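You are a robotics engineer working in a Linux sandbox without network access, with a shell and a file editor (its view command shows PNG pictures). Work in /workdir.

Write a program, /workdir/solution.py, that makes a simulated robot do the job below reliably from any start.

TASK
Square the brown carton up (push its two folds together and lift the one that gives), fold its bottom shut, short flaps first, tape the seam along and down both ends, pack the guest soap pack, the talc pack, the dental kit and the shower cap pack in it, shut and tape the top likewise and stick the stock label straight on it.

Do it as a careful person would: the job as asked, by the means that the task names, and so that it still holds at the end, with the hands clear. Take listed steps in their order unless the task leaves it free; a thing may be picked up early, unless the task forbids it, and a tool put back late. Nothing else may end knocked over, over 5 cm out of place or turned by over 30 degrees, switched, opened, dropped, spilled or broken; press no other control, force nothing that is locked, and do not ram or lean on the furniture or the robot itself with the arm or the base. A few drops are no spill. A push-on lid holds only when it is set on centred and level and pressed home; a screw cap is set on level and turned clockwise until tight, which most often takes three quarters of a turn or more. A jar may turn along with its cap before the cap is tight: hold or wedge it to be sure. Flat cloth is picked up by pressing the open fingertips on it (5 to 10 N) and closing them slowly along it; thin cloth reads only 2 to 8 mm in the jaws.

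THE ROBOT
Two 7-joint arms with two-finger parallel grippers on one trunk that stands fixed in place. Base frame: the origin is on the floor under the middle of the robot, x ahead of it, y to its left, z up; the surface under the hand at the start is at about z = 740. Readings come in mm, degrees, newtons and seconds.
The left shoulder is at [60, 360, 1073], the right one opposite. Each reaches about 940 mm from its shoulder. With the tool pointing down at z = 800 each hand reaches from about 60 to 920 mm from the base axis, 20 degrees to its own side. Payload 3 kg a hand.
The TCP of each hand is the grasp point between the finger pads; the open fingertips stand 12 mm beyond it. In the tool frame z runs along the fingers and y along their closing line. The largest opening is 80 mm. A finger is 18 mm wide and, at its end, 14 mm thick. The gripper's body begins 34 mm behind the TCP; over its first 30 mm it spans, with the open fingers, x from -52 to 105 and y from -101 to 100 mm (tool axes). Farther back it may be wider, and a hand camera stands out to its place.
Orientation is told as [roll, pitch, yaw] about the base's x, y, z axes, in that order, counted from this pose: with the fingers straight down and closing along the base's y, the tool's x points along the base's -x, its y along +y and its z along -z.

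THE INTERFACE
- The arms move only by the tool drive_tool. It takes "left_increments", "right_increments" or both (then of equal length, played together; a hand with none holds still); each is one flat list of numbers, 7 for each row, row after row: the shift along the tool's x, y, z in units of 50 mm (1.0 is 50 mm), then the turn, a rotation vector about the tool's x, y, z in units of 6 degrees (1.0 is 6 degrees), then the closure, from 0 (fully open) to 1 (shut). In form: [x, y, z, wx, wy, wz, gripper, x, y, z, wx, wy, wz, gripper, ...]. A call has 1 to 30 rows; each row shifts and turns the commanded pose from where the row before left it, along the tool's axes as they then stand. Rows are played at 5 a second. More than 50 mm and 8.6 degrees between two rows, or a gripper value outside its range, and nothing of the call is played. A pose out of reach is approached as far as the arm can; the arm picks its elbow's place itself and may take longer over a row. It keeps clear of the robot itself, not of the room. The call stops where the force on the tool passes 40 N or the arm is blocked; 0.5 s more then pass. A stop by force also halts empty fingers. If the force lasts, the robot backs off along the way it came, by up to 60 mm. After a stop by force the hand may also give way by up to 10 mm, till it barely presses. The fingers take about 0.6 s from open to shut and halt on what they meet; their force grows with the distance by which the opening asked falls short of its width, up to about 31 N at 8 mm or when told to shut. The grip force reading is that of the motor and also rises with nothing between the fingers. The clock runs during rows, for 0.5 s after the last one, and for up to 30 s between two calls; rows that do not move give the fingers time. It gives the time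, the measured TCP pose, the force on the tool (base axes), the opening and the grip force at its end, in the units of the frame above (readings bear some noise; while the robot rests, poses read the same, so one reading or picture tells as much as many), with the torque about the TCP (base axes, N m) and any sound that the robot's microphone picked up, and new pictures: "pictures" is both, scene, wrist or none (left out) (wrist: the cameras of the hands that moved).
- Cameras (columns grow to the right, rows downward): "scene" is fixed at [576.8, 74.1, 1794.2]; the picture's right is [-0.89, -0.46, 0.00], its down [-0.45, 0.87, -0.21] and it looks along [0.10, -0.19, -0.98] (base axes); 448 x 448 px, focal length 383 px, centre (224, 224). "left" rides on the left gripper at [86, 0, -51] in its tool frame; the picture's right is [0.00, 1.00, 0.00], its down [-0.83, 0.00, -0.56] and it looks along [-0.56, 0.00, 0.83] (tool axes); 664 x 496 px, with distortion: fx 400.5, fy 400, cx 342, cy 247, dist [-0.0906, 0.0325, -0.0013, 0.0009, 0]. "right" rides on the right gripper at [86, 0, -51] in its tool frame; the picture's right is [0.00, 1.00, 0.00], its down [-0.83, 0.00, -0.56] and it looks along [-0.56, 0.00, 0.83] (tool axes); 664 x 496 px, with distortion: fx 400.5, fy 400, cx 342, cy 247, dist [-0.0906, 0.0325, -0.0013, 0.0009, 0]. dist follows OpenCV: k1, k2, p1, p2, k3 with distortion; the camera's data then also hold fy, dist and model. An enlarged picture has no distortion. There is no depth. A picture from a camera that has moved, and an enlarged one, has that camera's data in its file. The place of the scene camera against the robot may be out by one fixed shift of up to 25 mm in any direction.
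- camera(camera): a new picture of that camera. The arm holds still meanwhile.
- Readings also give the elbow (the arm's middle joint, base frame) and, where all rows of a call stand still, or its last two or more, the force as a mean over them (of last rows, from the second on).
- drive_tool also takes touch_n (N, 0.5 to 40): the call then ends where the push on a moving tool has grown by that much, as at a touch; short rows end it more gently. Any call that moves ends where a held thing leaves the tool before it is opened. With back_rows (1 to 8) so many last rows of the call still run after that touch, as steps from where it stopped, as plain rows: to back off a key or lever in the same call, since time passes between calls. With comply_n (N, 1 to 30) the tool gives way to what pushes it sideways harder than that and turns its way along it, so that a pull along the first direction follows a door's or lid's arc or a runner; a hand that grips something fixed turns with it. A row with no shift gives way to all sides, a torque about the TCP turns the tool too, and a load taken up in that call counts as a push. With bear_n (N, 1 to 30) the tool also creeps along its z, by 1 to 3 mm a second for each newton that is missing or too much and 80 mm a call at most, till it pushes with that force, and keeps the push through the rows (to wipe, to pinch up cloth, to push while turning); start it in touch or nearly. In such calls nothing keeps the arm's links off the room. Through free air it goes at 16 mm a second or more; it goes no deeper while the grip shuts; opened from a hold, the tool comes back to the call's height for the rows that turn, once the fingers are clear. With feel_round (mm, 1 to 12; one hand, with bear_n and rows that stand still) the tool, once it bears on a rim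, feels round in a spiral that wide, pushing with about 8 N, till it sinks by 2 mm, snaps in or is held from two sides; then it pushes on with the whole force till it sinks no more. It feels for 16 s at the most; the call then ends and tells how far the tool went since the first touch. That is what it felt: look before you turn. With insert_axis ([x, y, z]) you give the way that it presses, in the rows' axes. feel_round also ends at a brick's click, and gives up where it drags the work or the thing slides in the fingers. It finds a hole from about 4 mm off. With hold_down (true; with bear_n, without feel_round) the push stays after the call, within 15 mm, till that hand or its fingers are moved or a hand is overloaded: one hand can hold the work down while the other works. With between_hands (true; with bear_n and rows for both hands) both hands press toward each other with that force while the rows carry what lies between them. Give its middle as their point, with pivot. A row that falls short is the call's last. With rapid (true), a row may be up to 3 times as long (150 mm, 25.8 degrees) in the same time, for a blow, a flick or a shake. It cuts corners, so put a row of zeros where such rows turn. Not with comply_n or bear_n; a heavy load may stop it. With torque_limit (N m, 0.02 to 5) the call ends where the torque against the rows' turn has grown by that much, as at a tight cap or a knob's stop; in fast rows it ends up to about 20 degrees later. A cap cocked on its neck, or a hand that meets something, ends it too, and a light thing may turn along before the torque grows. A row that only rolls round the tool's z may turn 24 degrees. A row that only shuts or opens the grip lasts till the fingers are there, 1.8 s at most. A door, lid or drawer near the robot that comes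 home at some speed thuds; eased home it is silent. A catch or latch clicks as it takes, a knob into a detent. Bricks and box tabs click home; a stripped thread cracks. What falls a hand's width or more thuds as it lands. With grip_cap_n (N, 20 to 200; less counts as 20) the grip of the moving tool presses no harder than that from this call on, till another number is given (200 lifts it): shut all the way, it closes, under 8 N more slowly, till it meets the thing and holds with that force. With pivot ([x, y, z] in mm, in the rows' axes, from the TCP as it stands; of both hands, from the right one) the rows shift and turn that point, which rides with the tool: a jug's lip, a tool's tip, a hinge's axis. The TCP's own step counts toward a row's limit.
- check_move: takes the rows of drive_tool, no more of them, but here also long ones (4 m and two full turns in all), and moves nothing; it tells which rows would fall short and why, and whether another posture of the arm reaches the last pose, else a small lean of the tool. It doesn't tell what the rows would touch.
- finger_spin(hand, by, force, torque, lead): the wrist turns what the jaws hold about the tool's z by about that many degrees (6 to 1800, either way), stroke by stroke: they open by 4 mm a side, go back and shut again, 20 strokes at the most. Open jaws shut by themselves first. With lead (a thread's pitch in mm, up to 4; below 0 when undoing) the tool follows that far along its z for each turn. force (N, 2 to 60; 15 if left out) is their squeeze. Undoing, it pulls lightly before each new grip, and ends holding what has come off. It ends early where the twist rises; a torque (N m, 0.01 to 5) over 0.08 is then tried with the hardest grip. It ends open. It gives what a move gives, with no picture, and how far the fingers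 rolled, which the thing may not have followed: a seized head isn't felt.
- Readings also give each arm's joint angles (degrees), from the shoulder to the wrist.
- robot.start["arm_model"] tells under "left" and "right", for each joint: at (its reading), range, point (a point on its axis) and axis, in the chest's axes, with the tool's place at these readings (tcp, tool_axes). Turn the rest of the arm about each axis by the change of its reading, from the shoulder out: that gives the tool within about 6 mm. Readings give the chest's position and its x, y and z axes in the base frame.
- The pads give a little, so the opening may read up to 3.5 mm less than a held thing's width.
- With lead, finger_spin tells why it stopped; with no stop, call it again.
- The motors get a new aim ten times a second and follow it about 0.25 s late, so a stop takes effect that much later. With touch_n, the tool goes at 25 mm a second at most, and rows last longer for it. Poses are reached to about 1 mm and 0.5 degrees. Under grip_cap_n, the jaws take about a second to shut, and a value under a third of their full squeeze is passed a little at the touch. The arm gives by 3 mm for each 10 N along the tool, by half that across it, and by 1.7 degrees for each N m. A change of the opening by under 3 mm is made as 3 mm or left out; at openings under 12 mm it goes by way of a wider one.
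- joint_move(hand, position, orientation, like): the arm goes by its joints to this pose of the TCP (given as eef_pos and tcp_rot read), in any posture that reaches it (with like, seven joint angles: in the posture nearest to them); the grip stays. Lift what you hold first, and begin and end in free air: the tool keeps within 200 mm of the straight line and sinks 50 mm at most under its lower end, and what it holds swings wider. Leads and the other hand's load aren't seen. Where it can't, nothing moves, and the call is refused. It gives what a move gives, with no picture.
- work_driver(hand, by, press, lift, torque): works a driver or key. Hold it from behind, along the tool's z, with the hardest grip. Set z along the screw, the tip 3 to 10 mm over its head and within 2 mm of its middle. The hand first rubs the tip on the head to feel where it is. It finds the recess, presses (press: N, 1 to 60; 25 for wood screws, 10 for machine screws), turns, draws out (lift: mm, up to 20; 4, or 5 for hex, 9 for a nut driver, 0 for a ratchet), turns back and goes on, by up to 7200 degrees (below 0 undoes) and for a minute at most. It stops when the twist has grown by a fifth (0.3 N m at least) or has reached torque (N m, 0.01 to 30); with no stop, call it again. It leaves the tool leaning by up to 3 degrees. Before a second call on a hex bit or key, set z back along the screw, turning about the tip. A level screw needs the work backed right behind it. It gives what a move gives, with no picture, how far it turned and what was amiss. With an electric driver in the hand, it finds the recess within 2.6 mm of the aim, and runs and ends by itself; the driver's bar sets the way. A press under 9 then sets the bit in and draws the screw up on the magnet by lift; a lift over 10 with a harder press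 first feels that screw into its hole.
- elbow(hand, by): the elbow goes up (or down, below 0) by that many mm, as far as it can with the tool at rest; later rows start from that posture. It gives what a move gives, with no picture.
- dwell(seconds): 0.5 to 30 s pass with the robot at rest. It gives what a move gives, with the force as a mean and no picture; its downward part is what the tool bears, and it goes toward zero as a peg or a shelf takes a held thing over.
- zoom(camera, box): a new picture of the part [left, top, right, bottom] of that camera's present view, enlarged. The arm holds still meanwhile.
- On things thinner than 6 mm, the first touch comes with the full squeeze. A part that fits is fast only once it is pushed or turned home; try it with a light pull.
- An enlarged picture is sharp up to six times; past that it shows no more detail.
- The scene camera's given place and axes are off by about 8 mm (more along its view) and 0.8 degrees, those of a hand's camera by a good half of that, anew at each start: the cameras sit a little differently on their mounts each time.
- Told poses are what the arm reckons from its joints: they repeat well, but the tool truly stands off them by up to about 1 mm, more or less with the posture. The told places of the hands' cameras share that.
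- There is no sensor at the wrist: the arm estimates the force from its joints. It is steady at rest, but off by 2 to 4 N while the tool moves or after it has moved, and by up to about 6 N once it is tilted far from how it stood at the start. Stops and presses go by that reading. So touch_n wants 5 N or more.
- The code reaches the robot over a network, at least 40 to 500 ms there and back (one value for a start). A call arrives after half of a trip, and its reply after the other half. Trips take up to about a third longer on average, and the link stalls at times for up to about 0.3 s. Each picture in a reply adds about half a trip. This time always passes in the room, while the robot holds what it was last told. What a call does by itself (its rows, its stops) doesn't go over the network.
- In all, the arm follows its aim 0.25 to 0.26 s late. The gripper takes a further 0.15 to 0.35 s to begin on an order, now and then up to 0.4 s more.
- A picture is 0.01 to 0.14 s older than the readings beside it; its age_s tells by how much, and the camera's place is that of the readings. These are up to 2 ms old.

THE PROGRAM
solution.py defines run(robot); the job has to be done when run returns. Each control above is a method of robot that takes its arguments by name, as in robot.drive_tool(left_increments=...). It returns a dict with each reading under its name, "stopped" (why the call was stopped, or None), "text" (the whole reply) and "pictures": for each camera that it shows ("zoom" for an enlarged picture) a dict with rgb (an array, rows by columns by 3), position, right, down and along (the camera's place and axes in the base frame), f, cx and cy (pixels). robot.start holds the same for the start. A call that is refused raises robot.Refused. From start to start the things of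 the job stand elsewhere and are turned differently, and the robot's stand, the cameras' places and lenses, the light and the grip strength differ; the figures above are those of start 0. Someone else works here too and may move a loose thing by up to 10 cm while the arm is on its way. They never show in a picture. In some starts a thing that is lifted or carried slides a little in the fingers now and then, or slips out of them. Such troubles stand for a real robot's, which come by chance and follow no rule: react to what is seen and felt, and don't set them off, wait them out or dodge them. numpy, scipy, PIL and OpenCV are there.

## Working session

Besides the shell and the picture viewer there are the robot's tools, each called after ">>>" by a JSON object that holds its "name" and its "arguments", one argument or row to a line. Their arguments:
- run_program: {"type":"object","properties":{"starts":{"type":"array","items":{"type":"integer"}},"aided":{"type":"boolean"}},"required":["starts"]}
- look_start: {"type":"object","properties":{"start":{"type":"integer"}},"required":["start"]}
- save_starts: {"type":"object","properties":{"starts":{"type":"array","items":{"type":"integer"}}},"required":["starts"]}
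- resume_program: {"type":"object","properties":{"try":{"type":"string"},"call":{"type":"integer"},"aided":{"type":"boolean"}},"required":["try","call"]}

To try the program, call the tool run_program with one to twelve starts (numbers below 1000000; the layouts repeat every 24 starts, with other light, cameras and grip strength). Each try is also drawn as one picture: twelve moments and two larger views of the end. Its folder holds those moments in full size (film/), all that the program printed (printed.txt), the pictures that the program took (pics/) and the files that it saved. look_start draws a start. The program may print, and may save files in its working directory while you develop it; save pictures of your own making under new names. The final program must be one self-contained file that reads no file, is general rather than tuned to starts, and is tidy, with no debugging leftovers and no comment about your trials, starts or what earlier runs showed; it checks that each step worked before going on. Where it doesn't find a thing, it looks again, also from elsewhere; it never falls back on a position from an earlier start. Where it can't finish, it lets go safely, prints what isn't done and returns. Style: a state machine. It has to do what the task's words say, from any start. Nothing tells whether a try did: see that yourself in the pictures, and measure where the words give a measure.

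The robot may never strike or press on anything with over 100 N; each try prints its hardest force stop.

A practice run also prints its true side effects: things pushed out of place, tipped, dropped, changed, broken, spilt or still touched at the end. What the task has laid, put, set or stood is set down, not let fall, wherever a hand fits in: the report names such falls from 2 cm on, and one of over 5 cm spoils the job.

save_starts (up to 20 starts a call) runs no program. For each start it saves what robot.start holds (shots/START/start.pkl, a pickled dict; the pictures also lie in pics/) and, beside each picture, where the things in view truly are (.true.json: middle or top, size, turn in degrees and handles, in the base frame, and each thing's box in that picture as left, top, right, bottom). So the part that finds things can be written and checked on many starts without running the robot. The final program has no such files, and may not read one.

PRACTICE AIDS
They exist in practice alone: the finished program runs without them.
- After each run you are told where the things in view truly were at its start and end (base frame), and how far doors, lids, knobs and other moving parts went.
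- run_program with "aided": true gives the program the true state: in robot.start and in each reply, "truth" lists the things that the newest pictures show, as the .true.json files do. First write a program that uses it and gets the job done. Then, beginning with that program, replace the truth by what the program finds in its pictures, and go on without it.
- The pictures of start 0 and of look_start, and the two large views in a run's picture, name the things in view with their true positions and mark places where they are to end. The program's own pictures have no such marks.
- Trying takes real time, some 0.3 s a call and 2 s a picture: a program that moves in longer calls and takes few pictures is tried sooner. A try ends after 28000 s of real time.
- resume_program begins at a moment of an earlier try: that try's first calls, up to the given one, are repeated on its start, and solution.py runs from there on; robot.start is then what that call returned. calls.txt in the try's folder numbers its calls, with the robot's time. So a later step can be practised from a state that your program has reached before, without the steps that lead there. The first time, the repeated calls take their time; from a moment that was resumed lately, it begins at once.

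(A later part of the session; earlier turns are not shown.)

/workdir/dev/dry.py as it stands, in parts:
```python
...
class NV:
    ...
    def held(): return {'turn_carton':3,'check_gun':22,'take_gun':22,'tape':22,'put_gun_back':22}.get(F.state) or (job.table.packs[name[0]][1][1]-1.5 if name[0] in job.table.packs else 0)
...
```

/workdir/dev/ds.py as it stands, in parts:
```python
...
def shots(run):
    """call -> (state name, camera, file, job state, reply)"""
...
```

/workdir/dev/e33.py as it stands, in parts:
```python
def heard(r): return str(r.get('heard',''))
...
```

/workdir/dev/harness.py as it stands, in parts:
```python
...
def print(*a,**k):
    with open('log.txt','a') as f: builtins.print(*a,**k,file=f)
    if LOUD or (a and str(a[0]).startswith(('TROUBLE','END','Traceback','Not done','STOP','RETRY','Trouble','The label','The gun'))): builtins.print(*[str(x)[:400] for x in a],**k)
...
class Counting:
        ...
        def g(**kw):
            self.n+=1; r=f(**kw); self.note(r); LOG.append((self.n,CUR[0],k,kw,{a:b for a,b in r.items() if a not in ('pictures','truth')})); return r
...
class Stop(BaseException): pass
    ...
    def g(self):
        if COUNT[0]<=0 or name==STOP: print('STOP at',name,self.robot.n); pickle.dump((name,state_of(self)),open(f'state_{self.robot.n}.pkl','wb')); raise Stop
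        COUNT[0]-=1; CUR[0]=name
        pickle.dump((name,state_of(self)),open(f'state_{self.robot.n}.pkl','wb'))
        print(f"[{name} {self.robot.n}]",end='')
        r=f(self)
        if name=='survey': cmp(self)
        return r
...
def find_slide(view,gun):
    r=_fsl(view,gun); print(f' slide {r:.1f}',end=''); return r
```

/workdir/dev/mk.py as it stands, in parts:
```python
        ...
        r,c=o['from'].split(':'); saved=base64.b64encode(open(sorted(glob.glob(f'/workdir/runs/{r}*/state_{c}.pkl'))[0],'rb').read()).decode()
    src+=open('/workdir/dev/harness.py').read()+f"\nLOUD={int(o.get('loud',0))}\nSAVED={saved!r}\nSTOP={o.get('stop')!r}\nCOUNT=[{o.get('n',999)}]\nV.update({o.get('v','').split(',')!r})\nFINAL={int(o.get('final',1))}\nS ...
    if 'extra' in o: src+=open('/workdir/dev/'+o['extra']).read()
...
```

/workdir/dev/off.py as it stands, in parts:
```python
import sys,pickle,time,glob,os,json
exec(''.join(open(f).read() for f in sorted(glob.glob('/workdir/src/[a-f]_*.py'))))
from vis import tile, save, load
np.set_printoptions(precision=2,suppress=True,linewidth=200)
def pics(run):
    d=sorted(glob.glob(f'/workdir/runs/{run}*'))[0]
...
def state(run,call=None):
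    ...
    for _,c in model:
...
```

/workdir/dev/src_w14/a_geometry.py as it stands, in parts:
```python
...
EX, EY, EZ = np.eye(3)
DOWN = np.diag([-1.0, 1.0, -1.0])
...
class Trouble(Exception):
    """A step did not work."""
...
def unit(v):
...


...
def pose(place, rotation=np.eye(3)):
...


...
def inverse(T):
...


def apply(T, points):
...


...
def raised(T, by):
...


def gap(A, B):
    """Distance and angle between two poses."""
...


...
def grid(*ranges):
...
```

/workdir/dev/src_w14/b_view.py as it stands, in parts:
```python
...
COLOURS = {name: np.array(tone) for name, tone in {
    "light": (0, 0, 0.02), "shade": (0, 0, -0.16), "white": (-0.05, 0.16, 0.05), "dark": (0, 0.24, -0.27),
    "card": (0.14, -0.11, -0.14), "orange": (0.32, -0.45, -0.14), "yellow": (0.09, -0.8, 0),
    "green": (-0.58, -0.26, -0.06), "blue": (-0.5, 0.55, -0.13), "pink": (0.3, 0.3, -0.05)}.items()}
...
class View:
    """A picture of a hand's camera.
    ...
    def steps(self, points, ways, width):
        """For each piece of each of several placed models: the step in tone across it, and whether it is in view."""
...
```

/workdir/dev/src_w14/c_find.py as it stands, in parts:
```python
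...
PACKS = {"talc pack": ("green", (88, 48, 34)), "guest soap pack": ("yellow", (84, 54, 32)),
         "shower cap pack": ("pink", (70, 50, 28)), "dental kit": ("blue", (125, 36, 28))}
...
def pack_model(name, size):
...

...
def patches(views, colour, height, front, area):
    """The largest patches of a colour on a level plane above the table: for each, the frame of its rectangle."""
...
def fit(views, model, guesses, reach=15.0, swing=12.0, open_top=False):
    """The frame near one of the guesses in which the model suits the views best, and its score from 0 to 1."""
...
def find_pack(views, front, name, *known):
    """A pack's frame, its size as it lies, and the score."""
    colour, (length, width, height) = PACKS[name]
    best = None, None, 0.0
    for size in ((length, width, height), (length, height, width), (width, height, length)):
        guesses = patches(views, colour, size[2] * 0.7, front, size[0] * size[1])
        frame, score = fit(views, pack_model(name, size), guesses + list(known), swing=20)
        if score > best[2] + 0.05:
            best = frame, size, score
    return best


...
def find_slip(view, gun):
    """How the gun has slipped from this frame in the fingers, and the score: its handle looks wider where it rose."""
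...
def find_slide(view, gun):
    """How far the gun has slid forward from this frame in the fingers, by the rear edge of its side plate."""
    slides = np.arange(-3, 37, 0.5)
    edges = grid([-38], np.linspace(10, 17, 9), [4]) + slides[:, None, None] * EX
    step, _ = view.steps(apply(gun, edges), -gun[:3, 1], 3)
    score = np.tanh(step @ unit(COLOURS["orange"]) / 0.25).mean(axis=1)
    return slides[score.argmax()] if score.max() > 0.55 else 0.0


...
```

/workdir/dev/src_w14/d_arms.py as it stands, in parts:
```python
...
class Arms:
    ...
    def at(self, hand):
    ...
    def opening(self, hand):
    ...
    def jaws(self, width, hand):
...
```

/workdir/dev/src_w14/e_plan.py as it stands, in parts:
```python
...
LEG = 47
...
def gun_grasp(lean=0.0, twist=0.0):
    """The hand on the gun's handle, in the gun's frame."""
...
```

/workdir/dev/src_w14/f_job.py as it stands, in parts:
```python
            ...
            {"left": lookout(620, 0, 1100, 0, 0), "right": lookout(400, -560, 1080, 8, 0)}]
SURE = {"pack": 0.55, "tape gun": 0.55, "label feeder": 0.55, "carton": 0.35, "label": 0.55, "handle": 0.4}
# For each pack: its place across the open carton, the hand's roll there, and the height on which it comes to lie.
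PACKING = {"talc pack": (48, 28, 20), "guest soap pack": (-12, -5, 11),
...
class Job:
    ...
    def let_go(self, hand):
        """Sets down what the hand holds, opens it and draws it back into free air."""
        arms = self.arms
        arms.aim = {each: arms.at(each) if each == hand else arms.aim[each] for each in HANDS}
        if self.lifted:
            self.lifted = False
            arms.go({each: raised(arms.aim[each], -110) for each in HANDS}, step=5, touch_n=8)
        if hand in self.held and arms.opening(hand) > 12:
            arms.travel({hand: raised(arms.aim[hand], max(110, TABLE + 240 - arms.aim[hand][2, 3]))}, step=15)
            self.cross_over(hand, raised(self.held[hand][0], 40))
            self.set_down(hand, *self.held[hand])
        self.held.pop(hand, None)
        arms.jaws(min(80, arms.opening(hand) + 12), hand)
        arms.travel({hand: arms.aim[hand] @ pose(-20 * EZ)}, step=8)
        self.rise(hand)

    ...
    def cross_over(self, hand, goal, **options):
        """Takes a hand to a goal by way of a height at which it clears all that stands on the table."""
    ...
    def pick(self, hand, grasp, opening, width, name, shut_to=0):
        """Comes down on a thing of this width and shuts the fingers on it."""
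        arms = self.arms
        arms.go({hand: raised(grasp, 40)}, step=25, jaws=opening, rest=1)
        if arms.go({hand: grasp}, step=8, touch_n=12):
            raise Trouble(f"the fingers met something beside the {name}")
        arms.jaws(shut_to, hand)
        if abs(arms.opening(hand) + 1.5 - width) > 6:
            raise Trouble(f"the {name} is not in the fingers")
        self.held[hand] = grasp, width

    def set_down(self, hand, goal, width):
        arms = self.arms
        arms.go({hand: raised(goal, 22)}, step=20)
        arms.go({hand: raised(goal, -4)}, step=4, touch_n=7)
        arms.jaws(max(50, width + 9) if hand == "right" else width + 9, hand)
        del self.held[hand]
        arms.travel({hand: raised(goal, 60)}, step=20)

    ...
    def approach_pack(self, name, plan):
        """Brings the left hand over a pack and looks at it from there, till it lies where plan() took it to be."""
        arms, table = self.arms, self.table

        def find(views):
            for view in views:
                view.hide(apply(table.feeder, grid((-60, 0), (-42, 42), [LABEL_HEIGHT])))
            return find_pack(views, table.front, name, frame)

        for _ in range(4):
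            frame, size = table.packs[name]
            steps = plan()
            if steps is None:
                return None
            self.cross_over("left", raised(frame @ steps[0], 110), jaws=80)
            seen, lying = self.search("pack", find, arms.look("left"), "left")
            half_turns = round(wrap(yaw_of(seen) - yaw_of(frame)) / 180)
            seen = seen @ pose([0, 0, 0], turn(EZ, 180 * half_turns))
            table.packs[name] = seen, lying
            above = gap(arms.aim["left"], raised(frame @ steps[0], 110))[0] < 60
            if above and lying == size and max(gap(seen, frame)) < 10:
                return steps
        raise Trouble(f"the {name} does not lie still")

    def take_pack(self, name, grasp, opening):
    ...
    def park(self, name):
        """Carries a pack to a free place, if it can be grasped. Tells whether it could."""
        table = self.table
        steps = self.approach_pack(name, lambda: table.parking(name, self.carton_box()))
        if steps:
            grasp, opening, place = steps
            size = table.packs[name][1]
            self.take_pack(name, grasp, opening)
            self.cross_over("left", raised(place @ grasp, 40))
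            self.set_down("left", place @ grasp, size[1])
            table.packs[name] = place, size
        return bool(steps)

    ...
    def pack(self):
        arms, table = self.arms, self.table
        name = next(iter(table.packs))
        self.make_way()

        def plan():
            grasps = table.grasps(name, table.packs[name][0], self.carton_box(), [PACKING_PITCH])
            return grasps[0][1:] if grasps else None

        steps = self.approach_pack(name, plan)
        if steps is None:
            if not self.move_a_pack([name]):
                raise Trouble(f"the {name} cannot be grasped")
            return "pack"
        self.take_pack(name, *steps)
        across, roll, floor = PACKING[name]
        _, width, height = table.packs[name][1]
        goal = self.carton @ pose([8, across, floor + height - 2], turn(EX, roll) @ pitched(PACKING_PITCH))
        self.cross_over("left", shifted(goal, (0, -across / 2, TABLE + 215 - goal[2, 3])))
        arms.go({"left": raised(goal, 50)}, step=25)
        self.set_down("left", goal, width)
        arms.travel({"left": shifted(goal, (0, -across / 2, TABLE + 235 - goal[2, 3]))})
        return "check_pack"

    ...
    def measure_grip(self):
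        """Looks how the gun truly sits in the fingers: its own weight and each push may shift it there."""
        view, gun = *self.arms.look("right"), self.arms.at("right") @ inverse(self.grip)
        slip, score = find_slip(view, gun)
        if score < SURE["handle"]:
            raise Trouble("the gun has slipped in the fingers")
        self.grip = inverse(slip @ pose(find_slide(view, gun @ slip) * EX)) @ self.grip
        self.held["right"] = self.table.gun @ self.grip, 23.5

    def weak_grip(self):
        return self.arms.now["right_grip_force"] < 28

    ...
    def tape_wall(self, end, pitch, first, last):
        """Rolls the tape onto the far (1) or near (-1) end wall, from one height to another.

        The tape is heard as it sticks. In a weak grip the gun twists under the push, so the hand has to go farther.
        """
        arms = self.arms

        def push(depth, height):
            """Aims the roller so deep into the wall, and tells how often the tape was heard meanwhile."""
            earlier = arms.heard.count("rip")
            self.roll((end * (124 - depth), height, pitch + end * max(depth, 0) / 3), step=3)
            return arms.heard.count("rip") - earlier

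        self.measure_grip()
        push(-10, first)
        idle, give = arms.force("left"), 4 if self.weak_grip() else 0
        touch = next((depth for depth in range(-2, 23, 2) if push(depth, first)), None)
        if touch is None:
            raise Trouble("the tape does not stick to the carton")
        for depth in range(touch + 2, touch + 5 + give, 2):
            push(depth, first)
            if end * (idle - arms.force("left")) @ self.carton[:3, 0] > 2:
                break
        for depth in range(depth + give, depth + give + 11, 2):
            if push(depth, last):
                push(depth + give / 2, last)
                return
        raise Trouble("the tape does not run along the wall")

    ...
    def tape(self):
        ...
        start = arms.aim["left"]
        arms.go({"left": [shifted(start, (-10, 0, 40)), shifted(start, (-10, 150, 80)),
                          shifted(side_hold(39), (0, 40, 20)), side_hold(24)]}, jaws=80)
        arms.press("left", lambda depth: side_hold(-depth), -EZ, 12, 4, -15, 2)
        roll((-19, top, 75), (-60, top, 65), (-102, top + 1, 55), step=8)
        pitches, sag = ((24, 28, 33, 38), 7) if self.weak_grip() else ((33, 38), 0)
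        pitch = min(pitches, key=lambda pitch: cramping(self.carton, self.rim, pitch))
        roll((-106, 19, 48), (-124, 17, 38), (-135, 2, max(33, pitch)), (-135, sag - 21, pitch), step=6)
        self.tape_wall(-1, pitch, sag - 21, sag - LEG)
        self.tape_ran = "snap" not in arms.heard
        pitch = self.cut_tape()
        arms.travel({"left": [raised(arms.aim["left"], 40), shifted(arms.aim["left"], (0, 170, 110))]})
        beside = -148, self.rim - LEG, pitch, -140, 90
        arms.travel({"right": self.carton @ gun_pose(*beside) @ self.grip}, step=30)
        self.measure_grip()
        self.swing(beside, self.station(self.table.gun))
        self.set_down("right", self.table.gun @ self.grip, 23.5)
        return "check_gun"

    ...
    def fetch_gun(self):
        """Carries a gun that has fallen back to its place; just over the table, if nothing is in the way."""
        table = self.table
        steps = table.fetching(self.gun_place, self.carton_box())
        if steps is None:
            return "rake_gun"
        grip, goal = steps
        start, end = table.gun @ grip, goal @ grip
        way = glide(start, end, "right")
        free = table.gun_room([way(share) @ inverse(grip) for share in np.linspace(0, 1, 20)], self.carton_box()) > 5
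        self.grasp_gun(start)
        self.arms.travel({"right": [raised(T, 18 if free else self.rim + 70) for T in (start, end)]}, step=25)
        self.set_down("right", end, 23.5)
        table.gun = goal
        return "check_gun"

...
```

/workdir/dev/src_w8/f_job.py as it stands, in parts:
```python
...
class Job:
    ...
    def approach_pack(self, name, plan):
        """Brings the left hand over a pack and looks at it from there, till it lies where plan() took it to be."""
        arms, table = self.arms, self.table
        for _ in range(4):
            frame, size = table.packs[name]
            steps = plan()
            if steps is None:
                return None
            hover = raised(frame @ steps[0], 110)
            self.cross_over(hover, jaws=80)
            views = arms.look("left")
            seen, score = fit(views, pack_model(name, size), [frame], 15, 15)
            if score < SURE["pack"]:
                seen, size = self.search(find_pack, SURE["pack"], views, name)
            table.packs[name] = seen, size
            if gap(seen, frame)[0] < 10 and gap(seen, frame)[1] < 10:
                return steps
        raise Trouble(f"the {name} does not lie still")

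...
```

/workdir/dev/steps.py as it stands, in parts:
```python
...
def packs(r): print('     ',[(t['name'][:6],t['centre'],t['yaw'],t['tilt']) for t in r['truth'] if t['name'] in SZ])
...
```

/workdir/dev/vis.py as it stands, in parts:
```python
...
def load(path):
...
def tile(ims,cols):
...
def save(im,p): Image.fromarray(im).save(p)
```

View /workdir/runs/095_start43/film.png

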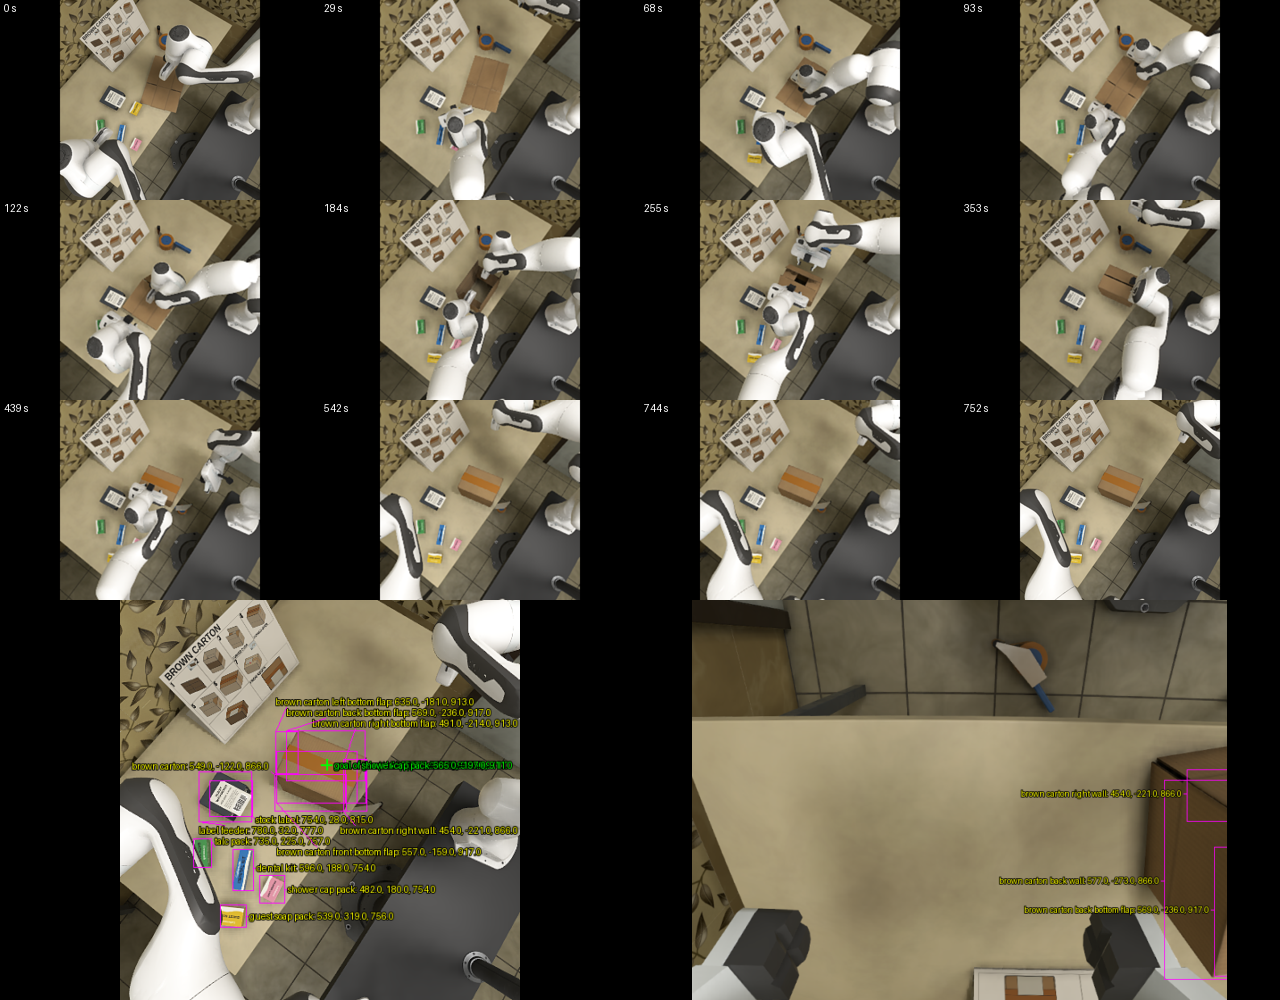

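```bash
cd /workdir; grep -o "slip [-0-9.]* roller [^]]*] s=[0-9.]* slide [-0-9.]*\( true c[^]]*] h[^]]*]\)\?" runs/095_start43/log.txt; echo; for r in runs/09[35]_start*; do grep -o "slip [-0-9.]* roller [^]]*] s=[0-9.]* slide [-0-9.]*" $r/log.txt | sed "s|^|$r |"; done | python3 -c "
import sys,re,numpy as np
R=[]
for l in sys.stdin:
    n=[float(x) for x in re.findall(r'-?\d+\.?\d*',l.split(' ',1)[1])]
    # slip, rx,ry,rz, s, slide
    z=n[3]+171*np.tan(np.radians(n[0]))
    R.append((l.split()[0][5:],n[0],n[3],round(z,1),n[4],n[5]))
import collections
Z=np.array([r[3] for r in R]); print(len(R),np.percentile(Z,[0,1,5,50,95,99,100]))
for r in R:
    if abs(r[3])>4 or abs(r[1])>4.5 or r[5]>5: print(r)
"; cd dev; python3 - <<'EOF'
from ds import *
P=shots('095_start43'); ims=[]
for n in P:
    if P[n][0]=='tape': ims.append(np.ascontiguousarray(load(P[n][2])['rgb']))
P=shots('095_start41')
ims.append([np.ascontiguousarray(load(P[n][2])['rgb']) for n in P if P[n][0]=='tape'][2])
save(tile(ims,2),'/workdir/dev/m1.png')
EOF
```

```text
slip -4.8 roller [ 0.4  0.  -6.7] s=0.51 slide 0.0 true c[-3. -1. 22.] h[-97. -18.  29.]
slip 1.7 roller [ -0.4   0.  -11.6] s=0.64 slide 2.0 true c[-2. -1. 32.] h[-96. -18.  29.]
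slip 0.8 roller [-0.2  0.  -1. ] s=0.72 slide -1.5 true c[-1. -1. 30.] h[-95. -18.  28.]

113 [-21.1    -5.924  -1.34    0.1     3.34    4.528   5.   ]
('095_start26', -2.4, 12.2, np.float64(5.0), 0.67, 0.0)
('095_start43', -4.8, -6.7, np.float64(-21.1), 0.51, 0.0)
('095_start43', 1.7, -11.6, np.float64(-6.5), 0.64, 2.0)
('095_start45', -6.0, 22.6, np.float64(4.6), 0.48, 0.0)
```

View /workdir/dev/m1.png

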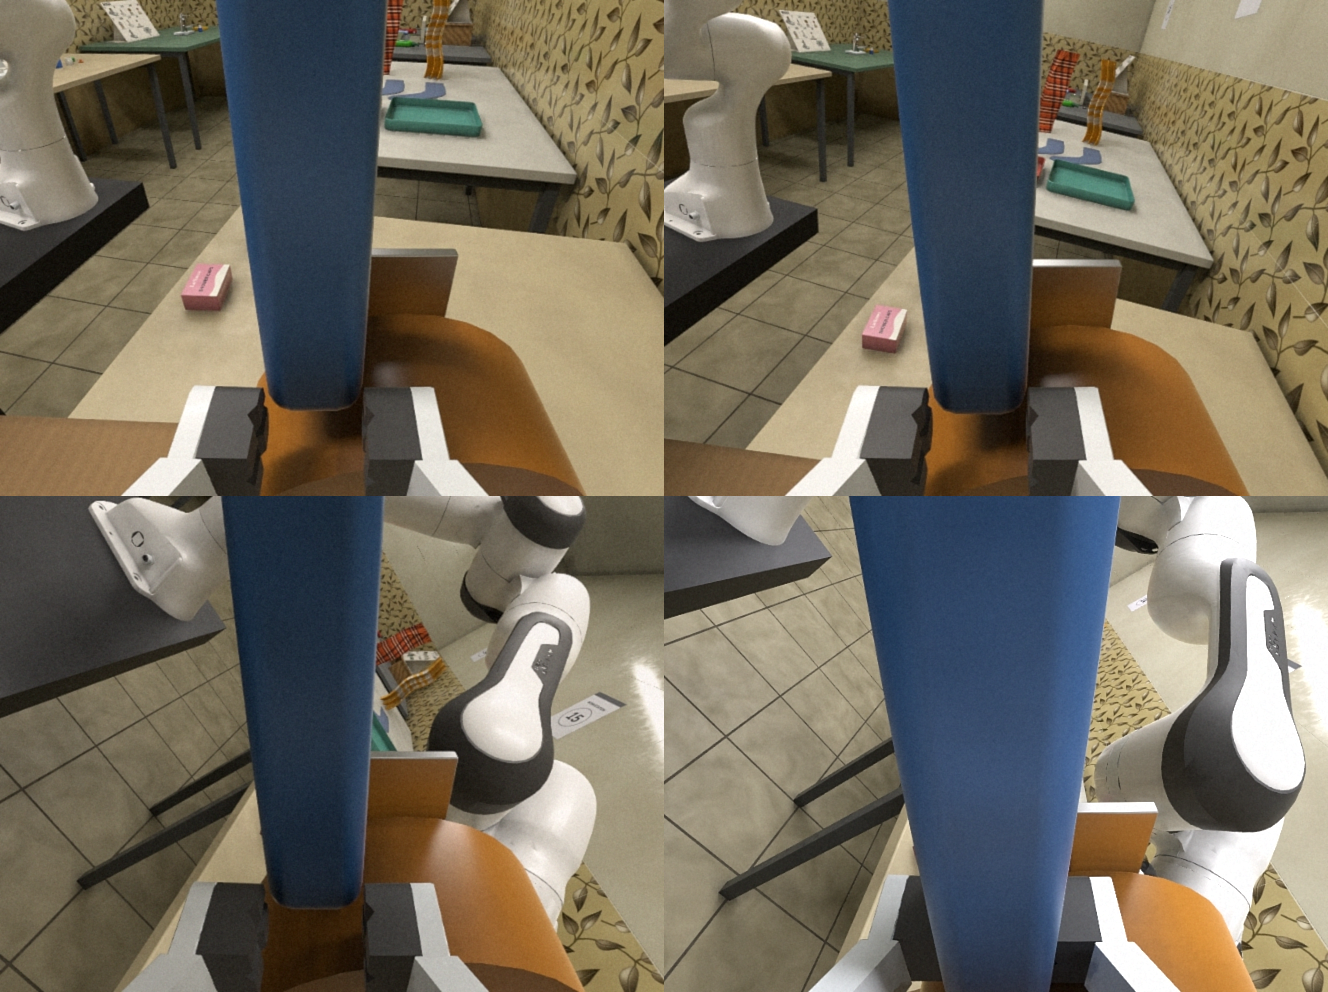

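```bash
cd /workdir; python3 - <<'EOF'
import re
def sub(f,a,b,n=1):
    s=open(f).read(); assert s.count(a)==n,(f,a,s.count(a)); open(f,'w').write(s.replace(a,b))
J='src/f_job.py'; C='src/c_find.py'
sub(C,'''    """A pack's frame, its size as it lies, and the score."""
    colour, (length, width, height) = PACKS[name]
    best = None, None, 0.0
    for size in ((length, width, height), (length, height, width), (width, height, length)):
        guesses = patches(views, colour, size[2] * 0.7, front, size[0] * size[1])
        frame, score = fit(views, pack_model(name, size), guesses + list(known), swing=20)
        if score > best[2] + 0.05:
            best = frame, size, score
    return best
''','''    """A pack's frame, its size as it lies, and the score. It most likely lies flat, and where it is known to."""
    colour, (length, width, height) = PACKS[name]
    doubts = {(length, width, height): 0, (length, height, width): 0.08, (width, height, length): 0.15}
    fits = {size: fit(views, pack_model(name, size),
                      patches(views, colour, size[2] * 0.7, front, size[0] * size[1]) + list(known), swing=20)
            for size in doubts}
    size = max(doubts, key=lambda size: fits[size][1] - doubts[size])
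    frame, score = fits[size]
    return frame, size, score + 0.15 * any(gap(frame, place)[0] < 10 for place in known)
''')
sub(J,'''            self.cross_over("left", raised(frame @ steps[0], 110), jaws=80)
            seen, lying''','''            hover = raised(frame @ steps[0], 110)
            self.cross_over("left", hover, jaws=80)
            seen, lying''')
sub(J,'''            above = gap(arms.aim["left"], raised(frame @ steps[0], 110))[0] < 60
            if above and lying == size and max(gap(seen, frame)) < 10:
                return steps
''','''            if lying == size and max(gap(seen, frame)) < 10:
                if gap(arms.aim["left"], hover)[0] > 60:
                    self.cross_over("left", hover)
                return steps
''')
# release by the measured opening
sub(J,'''            self.cross_over(hand, raised(self.held[hand][0], 40))
            self.set_down(hand, *self.held[hand])
''','''            self.cross_over(hand, raised(self.held[hand], 40))
            self.set_down(hand, self.held[hand])
''')
sub(J,'''        if abs(arms.opening(hand) + 1.5 - width) > 6:
            raise Trouble(f"the {name} is not in the fingers")
        self.held[hand] = grasp, width

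    def set_down(self, hand, goal, width):
''','''        if abs(arms.opening(hand) + 1.5 - width) > 10:
            raise Trouble(f"the {name} is not in the fingers")
        self.held[hand] = grasp

    def set_down(self, hand, goal):
''')
sub(J,'''        arms.jaws(max(50, width + 9) if hand == "right" else width + 9, hand)
''','''        arms.jaws(50 if hand == "right" else min(80, arms.opening(hand) + 10.5), hand)
''')
sub(J,'''            size = table.packs[name][1]
            self.take_pack(name, grasp, opening)
            self.cross_over("left", raised(place @ grasp, 40))
            self.set_down("left", place @ grasp, size[1])
            table.packs[name] = place, size
''','''            self.take_pack(name, grasp, opening)
            self.cross_over("left", raised(place @ grasp, 40))
            self.set_down("left", place @ grasp)
            table.packs[name] = place, table.packs[name][1]
''')
sub(J,'''        _, width, height = table.packs[name][1]
''','''        height = table.packs[name][1][2]
''')
sub(J,'''self.set_down("left", goal, width)''','''self.set_down("left", goal)''')
sub(J,'''        self.held["right"] = self.table.gun @ self.grip, 23.5
''','''        self.held["right"] = self.table.gun @ self.grip
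        if self.grip[2, 3] > gun_grasp()[2, 3] + 10:
            raise Trouble("the gun has slid to the fingertips")
''')
sub(J,'''self.set_down("right", self.table.gun @ self.grip, 23.5)''','''self.set_down("right", self.table.gun @ self.grip)''')
sub(J,'''self.set_down("right", end, 23.5)''','''self.set_down("right", end)''')
sub(J,'''        """Rolls the tape onto the far (1) or near (-1) end wall, from one height to another.

''','''        """Rolls the tape onto the far (1) or near (-1) end wall between two heights, and tells whether it ran whole.

''')
sub(J,'''        for depth in range(depth + give, depth + give + 11, 2):
            if push(depth, last):
                push(depth + give / 2, last)
                return
''','''        stuck = arms.heard.count("rip")
        for depth in range(depth + give, depth + give + 11, 2):
            if push(depth, last):
                push(depth + give / 2, last)
                return arms.heard.partition("snap")[0].count("rip") > stuck
''')
sub(J,'''        self.tape_wall(-1, pitch, sag - 21, sag - LEG)
        self.tape_ran = "snap" not in arms.heard
''','''        self.tape_ran = self.tape_wall(-1, pitch, sag - 21, sag - LEG)
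''')
EOF
grep -n "23.5\|held" src/f_job.py; cat src/a_geometry.py; awk 'length>120{print FILENAME": "FNR": "length}' src/*.py; cd dev; python3 rd.py 095_start45 379 400 r | cut -c1-160; grep -o "slip [-0-9.]* roller [^]]*] s=[0-9.]* slide [-0-9.]*\( true c[^]]*] h[^]]*]\)\?" ../runs/095_start45/log.txt
```

```text
54:        self.held = {}
83:        if hand in self.held and arms.opening(hand) > 12:
85:            self.cross_over(hand, raised(self.held[hand], 40))
86:            self.set_down(hand, self.held[hand])
87:        self.held.pop(hand, None)
155:        self.held[hand] = grasp
162:        del self.held[hand]
663:        self.pick("right", grasp, 56, 23.5, "gun's handle", shut_to)
706:        self.held["right"] = self.table.gun @ self.grip
841:        del self.held["right"]
"""Squares a flat carton, tapes its bottom, packs it, tapes its top and labels it, with two arms."""
import collections
import contextlib
import itertools
import math

import cv2
import numpy as np
from scipy.optimize import least_squares
from scipy.spatial.transform import Rotation

EX, EY, EZ = np.eye(3)
DOWN = np.diag([-1.0, 1.0, -1.0])
HANDS = ("left", "right")
SIDE = {"left": 1, "right": -1}
SHOULDER = {"left": np.array([60.0, 360.0, 1073.0]), "right": np.array([60.0, -360.0, 1073.0])}
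TABLE = 740.0


class Trouble(Exception):
    """A step did not work."""


# ---------------------------------------------------------------- geometry

def sin(degrees):
    return np.sin(np.radians(degrees))


def cos(degrees):
    return np.cos(np.radians(degrees))


def wrap(degrees, period=360):
    return (degrees + period / 2) % period - period / 2


def lack(have, need):
    return max(0.0, need - have)


def listed(thing):
    return thing if isinstance(thing, list) else [thing]


def unit(v):
    return np.asarray(v, float) / np.linalg.norm(v)


def turn(axis, degrees):
    return Rotation.from_rotvec(unit(axis) * math.radians(degrees)).as_matrix()


def axes(z, x):
    """Tool axes with the fingers along z and the camera's side as near to x as may be."""
    z = unit(z)
    x = unit(np.asarray(x, float) - z * np.dot(z, x))
    return np.column_stack([x, np.cross(z, x), z])


def pose(place, rotation=np.eye(3)):
    T = np.eye(4)
    T[:3, :3], T[:3, 3] = rotation, place
    return T


def tip_pose(place, rotation, tip):
    """The pose that brings the point tip of the tool to place."""
    return pose(np.asarray(place, float) - rotation @ tip, rotation)


def inward(hand, lean, camera):
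    """Tool axes that lean from the hand's own side toward the middle."""
    return axes([0, -SIDE[hand] * sin(lean), -cos(lean)], camera)


def on_table(x, y, yaw):
    return pose([x, y, TABLE], turn(EZ, yaw))


def yaw_of(T):
    return math.degrees(math.atan2(T[1, 0], T[0, 0]))


def inverse(T):
    return pose(-T[:3, :3].T @ T[:3, 3], T[:3, :3].T)


def apply(T, points):
    return np.asarray(points, float) @ T[:3, :3].T + T[:3, 3]


def shifted(T, by):
    return pose(T[:3, 3] + by, T[:3, :3])


def raised(T, by):
    return shifted(T, by * EZ)


def gap(A, B):
    """Distance and angle between two poses."""
    return (np.linalg.norm(A[:3, 3] - B[:3, 3]),
            math.degrees(Rotation.from_matrix(A[:3, :3].T @ B[:3, :3]).magnitude()))


def blend(A, B, share):
    twist = Rotation.from_matrix(A[:3, :3].T @ B[:3, :3]).as_rotvec()
    return pose(A[:3, 3] + share * (B[:3, 3] - A[:3, 3]), A[:3, :3] @ Rotation.from_rotvec(twist * share).as_matrix())


def grid(*ranges):
    return np.array(list(itertools.product(*ranges)), float)
379 tape drive t=860 R[ 808.1 -307.3  957. ] F[ 5.4  2.  -7.2] o21.8  
380 tape drive t=862 R[ 808.  -295.7  966.5] F[ 4.5  1.  -7.4] o21.8  
381 tape drive t=863 R[ 801.5 -170.9  968.9] F[ 4.8  2.3 -1.4] o22.4  
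383 tape drive t=866 R[ 795.9 -166.   969.9] F[ 6.8 -0.8  4.3] o22.1  
384 tape drive t=867 R[ 788.7 -166.2  970.8] F[7.7 2.8 5.4] o21.8  
385 tape drive t=869 R[ 787.1 -165.7  970.9] F[8.2 2.1 5.3] o21.8 rip 
386 tape drive t=870 R[ 787.  -166.1  970.9] F[9.8 1.9 7.1] o21.8  
387 tape drive t=871 R[ 787.6 -166.   970.7] F[11.1  1.7  7.7] o21.8  
388 tape drive t=875 R[ 786.2 -165.8  992.1] F[ 8.4  1.  -6.4] o22.1 rip 
389 tape drive t=876 R[ 786.2 -165.8  992.1] F[ 8.4  1.  -6.4] o22.1  
390 tape drive t=881 R[ 736.4 -167.  1036.2] F[ 8.1  0.8 -7.4] o22.4 snap, rip 
392 tape drive t=883 R[ 735.4 -166.7 1035.4] F[ 9.   2.5 -7.8] o22.4  
393 tape drive t=884 R[ 735.6 -165.5 1030.1] F[10.2  2.7 -6.4] o22.4  
394 tape drive t=886 R[ 735.6 -165.7 1025.6] F[ 7.7  2.8 -6.6] o22.4  
395 tape drive t=887 R[ 736.1 -165.7 1021.2] F[ 7.8  1.4 -5.2] o22.4 rip 
396 tape drive t=889 R[ 735.8 -165.  1017.4] F[ 9.1  0.9 -6.4] o22.4  
397 tape drive t=890 R[ 736.2 -165.3 1013.4] F[ 8.1  2.9 -5.1] o22.4  
398 tape drive t=892 R[ 736.2 -165.4 1013.4] F[ 8.   2.9 -5.1] o22.4  
399 recove drive t=894 R[ 737.7 -165.9 1122.5] F[ 5.   2.7 -7.2] o21.8 snap 
400 recove drive t=900 R[ 701.  -737.5  804.4] F[ 0.6 -0.4 -3.8] o21.8  
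slip 0.3 roller [-0.1  0.  -1.1] s=0.70 slide -1.0 true c[ 1. -0. 28.] h[-92. -17.  29.]
slip 0.8 roller [-0.2  0.  -3. ] s=0.77 slide 1.5 true c[-0.  1. 29.] h[-94. -17.  29.]
slip -0.3 roller [ 0.1 -0.   1.3] s=0.88 slide -0.5 true c[ 1. -0. 29.] h[-93. -17.  29.]
slip -0.1 roller [0.  0.  0.1] s=0.81 slide 0.0 true c[ 0.  0. 29.] h[-93. -17.  29.]
slip -6.0 roller [ 0.3  0.  22.6] s=0.48 slide 0.0 true c[49. -3. 29.] h[-45. -17.  29.]
slip -2.7 roller [0.4 0.  9.2] s=0.57 slide 0.0 true c[47.  3. 27.] h[-46. -18.  28.]
slip 0.4 roller [-0.1  0.  -1.8] s=0.69 slide -0.5 true c[-0.  0. 29.] h[-93. -18.  30.]
slip 0.6 roller [-0.1  0.  -2. ] s=0.76 slide 0.5 true c[ 1. -0. 29.] h[-93. -18.  29.]
slip -0.0 roller [0.  0.  0.2] s=0.85 slide 0.5 true c[ 0. -0. 29.] h[-93. -18.  29.]
slip -0.2 roller [0.  0.  1.1] s=0.82 slide -0.5 true c[ 2. -1. 29.] h[-92. -17.  29.]
```

```bash
cd /workdir/dev; cat > tq.py <<'EOF'
from ds import *
import glob
out=[]
for d in sorted(glob.glob('/workdir/runs/09[35]_start*')):
    run=d.split('/')[-1]
    try: P=shots(run)
    except Exception as e: print(run,e); continue
    st,log=pickle.load(open(d+'/log.pkl','rb')); R={}; last=None
    for n,s,k,kw,r in log:
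        if 'right_eef_pos' in r: last=r
        R[n]=last
    lastS=None; line=run
    for n,a in P.items():
        if a[0]!='tape': continue
        S=a[3]
        if S['n']!=lastS: grip=S['job']['grip']; lastS=S['n']; line+=' |'
        r=R[n]; at=pose(r['right_eef_pos'],Rotation.from_euler('xyz',r['right_tcp_rot'],degrees=True).as_matrix()@DOWN)
        v=View(load(a[2]),S['arms']['mount']['right'],S['arms']['table_tone']['right'],r['right_opening'])
        gun=at@inverse(grip); slip,sc=find_slip(v,gun); g=gun@slip
        slides=np.arange(-3,37,.5); edges=grid([-38],np.linspace(10,17,9),[4])+slides[:,None,None]*EX
        step,_=v.steps(apply(g,edges),-g[:3,1],3); score=np.tanh(step@unit(COLOURS['orange'])/.25).mean(axis=1)
        sl=find_slide(v,g); grip=inverse(slip@pose(sl*EX))@grip
        line+=f' {score.max():.2f}/{grip[2,3]-31:.0f}'
    print(line)
EOF
python3 tq.py
```

```text
093_start24 | 0.86/1 0.96/0 0.99/1 0.99/0 0.99/1 | 0.88/1 0.96/1 0.99/-0 0.99/0 0.99/0
093_start29 | 0.86/-0 0.93/-0 0.98/-0 0.99/-1 0.99/0 | 0.87/0 0.92/-0 0.98/0 0.98/-0 0.97/-0
093_start30 | 0.95/-0 0.97/0 0.98/1 0.98/1 0.98/0 | 0.95/1 0.98/1 0.99/0 0.99/-0 0.98/-1
093_start32 | 0.86/1 0.95/0 0.99/1 0.98/1 0.90/-0 | 0.88/0 0.94/0 0.99/-0 0.88/-1 0.64/-2 | 0.93/0 0.95/0 0.99/0 0.96/-0 0.55/-1 | 0.91/1 0.95/0 0.99/1 0.97/-0 0.65/-1 | 0.88/-0 0.96/0 0.99/0 0.92/-1 0.64/-1 | 0.88/1 0.95/0 0.99/-0 0.96/-0 0.61/-2 | 0.92/1 0.95/0 0.99/0 0.79/-1 0.67/-1
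093_start33 | 0.82/1 0.93/0 0.98/0 0.99/0 0.98/0 | 0.86/2 0.93/1 0.99/-0 0.99/-0 0.98/0
093_start35 | 0.76/1 0.93/2 0.98/2 0.97/2 0.98/1 | 0.85/2 0.94/2 0.98/1 0.97/1 0.98/1
093_start36 | 0.88/-1 0.95/-1 0.97/-0 0.97/-0 0.96/-0 | 0.84/0 0.95/-0 0.98/-1 0.97/-1 0.95/-1
093_start38 | 0.00/-43 | 0.79/22 0.94/23 0.98/23 0.99/23 0.98/23 | 0.95/1 0.96/1 0.98/0 0.98/0 0.98/1
093_start39 | 0.84/1 0.93/1 0.98/1 0.98/2 0.97/2 | 0.80/2 0.93/1 0.99/1 0.98/1 0.97/1
093_start40 | 0.88/1 0.95/2 | 0.89/1 0.91/1 | 0.88/1 0.94/1 0.97/1 0.97/1 0.97/2 | 0.75/-1 | 0.97/3
095_start13 | 0.94/-1 0.98/-1 1.00/0 0.69/-2 | 0.93/1 0.97/0 0.99/0 0.46/-1 | 0.96/-0 0.98/-0 0.99/-0 0.76/-2
095_start26 | 0.92/1 0.97/0 0.99/1 0.67/-2 | 0.95/-0 0.98/-1 0.99/-1 0.46/-5 | 0.89/0 0.98/-0 1.00/-1 0.48/-6 | 0.93/2 0.98/-0 0.99/0 0.64/-3 | 0.91/0 0.98/-1 0.99/-1 0.51/-5 | 0.91/-0 0.97/-1 1.00/-1 0.70/-4 | 0.88/0 0.98/-0 1.00/-0 0.67/-3
095_start32 | 0.83/0 0.95/-0 0.99/-0 0.67/-2 | 0.92/0 0.93/0 0.99/0 0.70/-0
095_start34 | 0.86/2 0.96/1 0.99/1 0.97/1 | 0.85/0 0.93/0 0.99/-0 0.98/-0
095_start4 | 0.90/1 0.98/1 0.99/1 0.99/1 | 0.91/1 0.97/1 0.99/-0 0.99/0
095_start40 | 0.92/1 0.98/1 0.98/1 0.98/2 | 0.92/0 0.96/1 0.98/2 0.96/2
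095_start41 | 0.86/1 0.95/0 0.99/-0 0.96/0 | 0.90/0 0.93/1 0.98/-1 0.97/0
095_start42 | 0.62/-3 0.75/-3 0.80/-3 0.69/-3 | 0.74/-3 0.86/-3 0.92/-3 0.75/-3
095_start43 | 0.35/21 0.95/28 0.97/26
095_start45 | 0.84/0 0.96/1 0.99/1 0.98/1 | 0.06/-5 0.05/-6 | 0.89/1 0.96/1 0.99/1 0.98/-0
095_start46 | 0.90/0 0.97/0 0.99/0 0.97/0
095_start47 | 0.88/1 0.95/1 0.98/1 0.98/1 | 0.83/2 0.96/1 0.99/1 0.98/-0
```

```bash
cd /workdir/dev; sed -i 's|line+=f. {score.max():.2f}/{grip\[2,3\]-31:.0f}.|line+=f" {score.max():.2f}:{slides[score.argmax()]:.0f}" if score.max()<.72 else ""|; s/09\[35\]_start\*/09[35]_start*/' tq.py; python3 tq.py | grep ':'
```

```text
093_start32 | | 0.64:-1 | 0.55:-0 | 0.65:0 | 0.64:0 | 0.61:-0 | 0.67:-1
093_start38 | 0.00:-3 | |
095_start13 | 0.69:-0 | 0.46:17 |
095_start26 | 0.67:0 | 0.46:-0 | 0.48:8 | 0.64:-1 | 0.51:-1 | 0.70:-0 | 0.67:0
095_start32 | 0.67:-0 | 0.70:2
095_start42 | 0.62:-2 0.69:1 |
095_start43 | 0.35:2
095_start45 | | 0.06:36 0.05:36 |
```

```bash
cd /workdir; python3 - <<'EOF'
def sub(f,a,b,n=1):
    s=open(f).read(); assert s.count(a)==n,(f,a,s.count(a)); open(f,'w').write(s.replace(a,b))
J='src/f_job.py'; C='src/c_find.py'
sub(C,'''    """How far the gun has slid forward from this frame in the fingers, by the rear edge of its side plate."""
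''','''    """How far the gun has slid forward in the fingers, by the rear edge of its side plate, and the score."""
''')
sub(C,'''    return slides[score.argmax()] if score.max() > 0.55 else 0.0
''','''    return (slides[score.argmax()] if score.max() > 0.55 else 0.0), score.max()
''')
sub(J,'''        slip, score = find_slip(view, gun)
        if score < SURE["handle"]:
            raise Trouble("the gun has slipped in the fingers")
        self.grip = inverse(slip @ pose(find_slide(view, gun @ slip) * EX)) @ self.grip
''','''        slip, handle_score = find_slip(view, gun)
        slide, plate_score = find_slide(view, gun @ slip)
        if handle_score < SURE["handle"] or plate_score < SURE["side plate"]:
            raise Trouble("the gun has slipped in the fingers")
        self.grip = inverse(slip @ pose(slide * EX)) @ self.grip
''')
sub(J,'''SURE = {"pack": 0.55, "tape gun": 0.55, "label feeder": 0.55, "carton": 0.35, "label": 0.55, "handle": 0.4}
''','''SURE = {"pack": 0.55, "tape gun": 0.55, "label feeder": 0.55, "carton": 0.35, "label": 0.55, "handle": 0.4,
        "side plate": 0.25}
''')
sub('dev/harness.py',"print(f' slide {r:.1f}',end='')","print(f' slide {r[0]:.1f}/{r[1]:.2f}',end='')")
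EOF
cat dev/mk.py; (cd dev; timeout 400 python3 dry.py 2>&1 | tail -8); python3 -m pyflakes --version 2>&1 | head -1
```

```text
# usage: mk.py [from=RUN:CALL] [stop=state] [n=count] [v=a,b] [final=1] | mk.py final
import sys,glob,base64
src=''.join(open(f).read() for f in sorted(glob.glob('/workdir/src/*.py')))
if sys.argv[1:]!=['final']:
    o=dict(a.split('=') for a in sys.argv[1:]); saved=''
    if 'from' in o:
        r,c=o['from'].split(':'); saved=base64.b64encode(open(sorted(glob.glob(f'/workdir/runs/{r}*/state_{c}.pkl'))[0],'rb').read()).decode()
    src+=open('/workdir/dev/harness.py').read()+f"\nLOUD={int(o.get('loud',0))}\nSAVED={saved!r}\nSTOP={o.get('stop')!r}\nCOUNT=[{o.get('n',999)}]\nV.update({o.get('v','').split(',')!r})\nFINAL={int(o.get('final',1))}\nSPLIT.update({o.get('split','').split(',')!r})\nEVERY[0]={o.get('every',1)}\n"
    if 'extra' in o: src+=open('/workdir/dev/'+o['extra']).read()
compile(src,'s','exec'); open('/workdir/solution.py','w').write(src)
16 Q[ 446. -170.] W[ 556. -260.]5 lllrrlrrrrl p:gue p:den P38/0 P38/0 || 
17 Q[ 637. -170.] W[ 637. -160.]5 lrl p:gue p:den P24/0 P24/0 || 
18 Q[ 677. -140.] W[ 677. -160.]-5 lrlr p:sho p:gue p:den P24/0 P24/0 || stand_u:L j7+5 | stand_u:R j7+7 | tape:R j4+6 | take_la2:L j4-7
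19 Q[ 548. -170.] W[ 568. -200.]10 rlrrrrrl s:gue p:gue P33/0 P33/0 || 
20 Q[ 578. -180.] W[ 608. -210.]0 lrrlrrrrl p:tal p:gue s:den P28/0 P24/0 || tape:R j4+7
21 Q[ 647. -180.] W[ 637. -170.]0 rll p:tal p:den s:gue p:gue P24/0 P24/0 || 
22 Q[ 578. -100.] W[ 618. -150.]0 lrl s:den p:den s:tal P28/0 P24/0 || tape:R j4+6 | tape22:R sv3
23 Q[ 627. -130.] W[ 647. -150.]0 rll s:den p:den P24/0 P24/0 || 
python3.13: No module named pyflakes
```

```bash
cd /workdir; python3 dev/mk.py final; python3 - <<'EOF'
import ast,collections,re
src=open('solution.py').read(); t=ast.parse(src)
defs=collections.Counter(); uses=collections.Counter()
for n in ast.walk(t):
    if isinstance(n,(ast.FunctionDef,ast.ClassDef)): defs[n.name]+=1
    elif isinstance(n,ast.Name):
        (uses if isinstance(n.ctx,ast.Load) else defs)[n.id]+=1
    elif isinstance(n,ast.Attribute):
        (uses if isinstance(n.ctx,ast.Load) else defs)[n.attr]+=1
    elif isinstance(n,ast.Constant) and isinstance(n.value,str): uses[n.value]+=1
print('unused globals/attrs:',[k for k in defs if not uses[k]])
for f in ast.walk(t):
    if isinstance(f,(ast.FunctionDef,ast.Lambda)):
        st={n.id for n in ast.walk(f) if isinstance(n,ast.Name) and isinstance(n.ctx,ast.Store)}|{a.arg for a in f.args.args}
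        ld={n.id for n in ast.walk(f) if isinstance(n,ast.Name) and isinstance(n.ctx,ast.Load)}
        u=st-ld-{'_','self'}
        if u: print(getattr(f,'name','lambda'),f.lineno,u)
print([ (i+1,len(l)) for i,l in enumerate(src.split('\n')) if len(l)>120 or l!=l.rstrip()])
print(len(src.split('\n')), re.findall(r'print\(.*',src))
for m in re.finditer(r'#.*',src): print(m.group(0)[:130])
EOF
```

```text
unused globals/attrs: ['__init__', '_']
lambda 1351 {'angle'}
[]
1873 ['print(frame, xs, ys):', 'print(frame, size):', 'print(*pack_box(frame, size)[:3])', 'print(self.feeder, (-57, 84), (-60, 60)), footprint(self.gun, (-153, -20), (-28, -7)),', 'print(self.gun, (-20, 153), (-62, 64))])', 'print(*pack) for pack in self.packs.values()]', 'print(self.feeder, (-230, -57), (-40, 110))', 'print(frame, size)) > 5 and self.packing_cost(name, frame) < 50', 'print(*box[:3]) for box in self.obstacles(name)])', 'print(place, size)', 'print(frame, size)', 'print(f"Trouble in {state}: {trouble}")', 'print("Not done:", "; ".join(self.to_do))', 'print("The label is stuck on askew.")']
# ---------------------------------------------------------------- geometry
# ---------------------------------------------------------------- pictures
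# ---------------------------------------------------------------- finding things
# A model is a list of convex parts: the colours along a part's outline, and its corners in the thing's frame.
# ---------------------------------------------------------------- arms
# ---------------------------------------------------------------- planning
# ---------------------------------------------------------------- the job
# For each pack: its place across the open carton, the hand's roll there, and the height on which it comes to lie.
# Where to go on after a state has failed and the hands have let go. Any other state begins again.
# ------------------------------------------------------------ when a step fails
# ------------------------------------------------------------ moves that several steps share
# ------------------------------------------------------------ looking
# ------------------------------------------------------------ packs
# ------------------------------------------------------------ squaring the carton
# ------------------------------------------------------------ flaps
# ------------------------------------------------------------ tape
# ------------------------------------------------------------ label
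```

```bash
cd /workdir; rm -rf dev/src_w15; cp -r src dev/src_w15; cp solution.py dev/final_a.py; tail -5 solution.py
```

```text
        return "done"


def run(robot):
    Job(robot).run()
```

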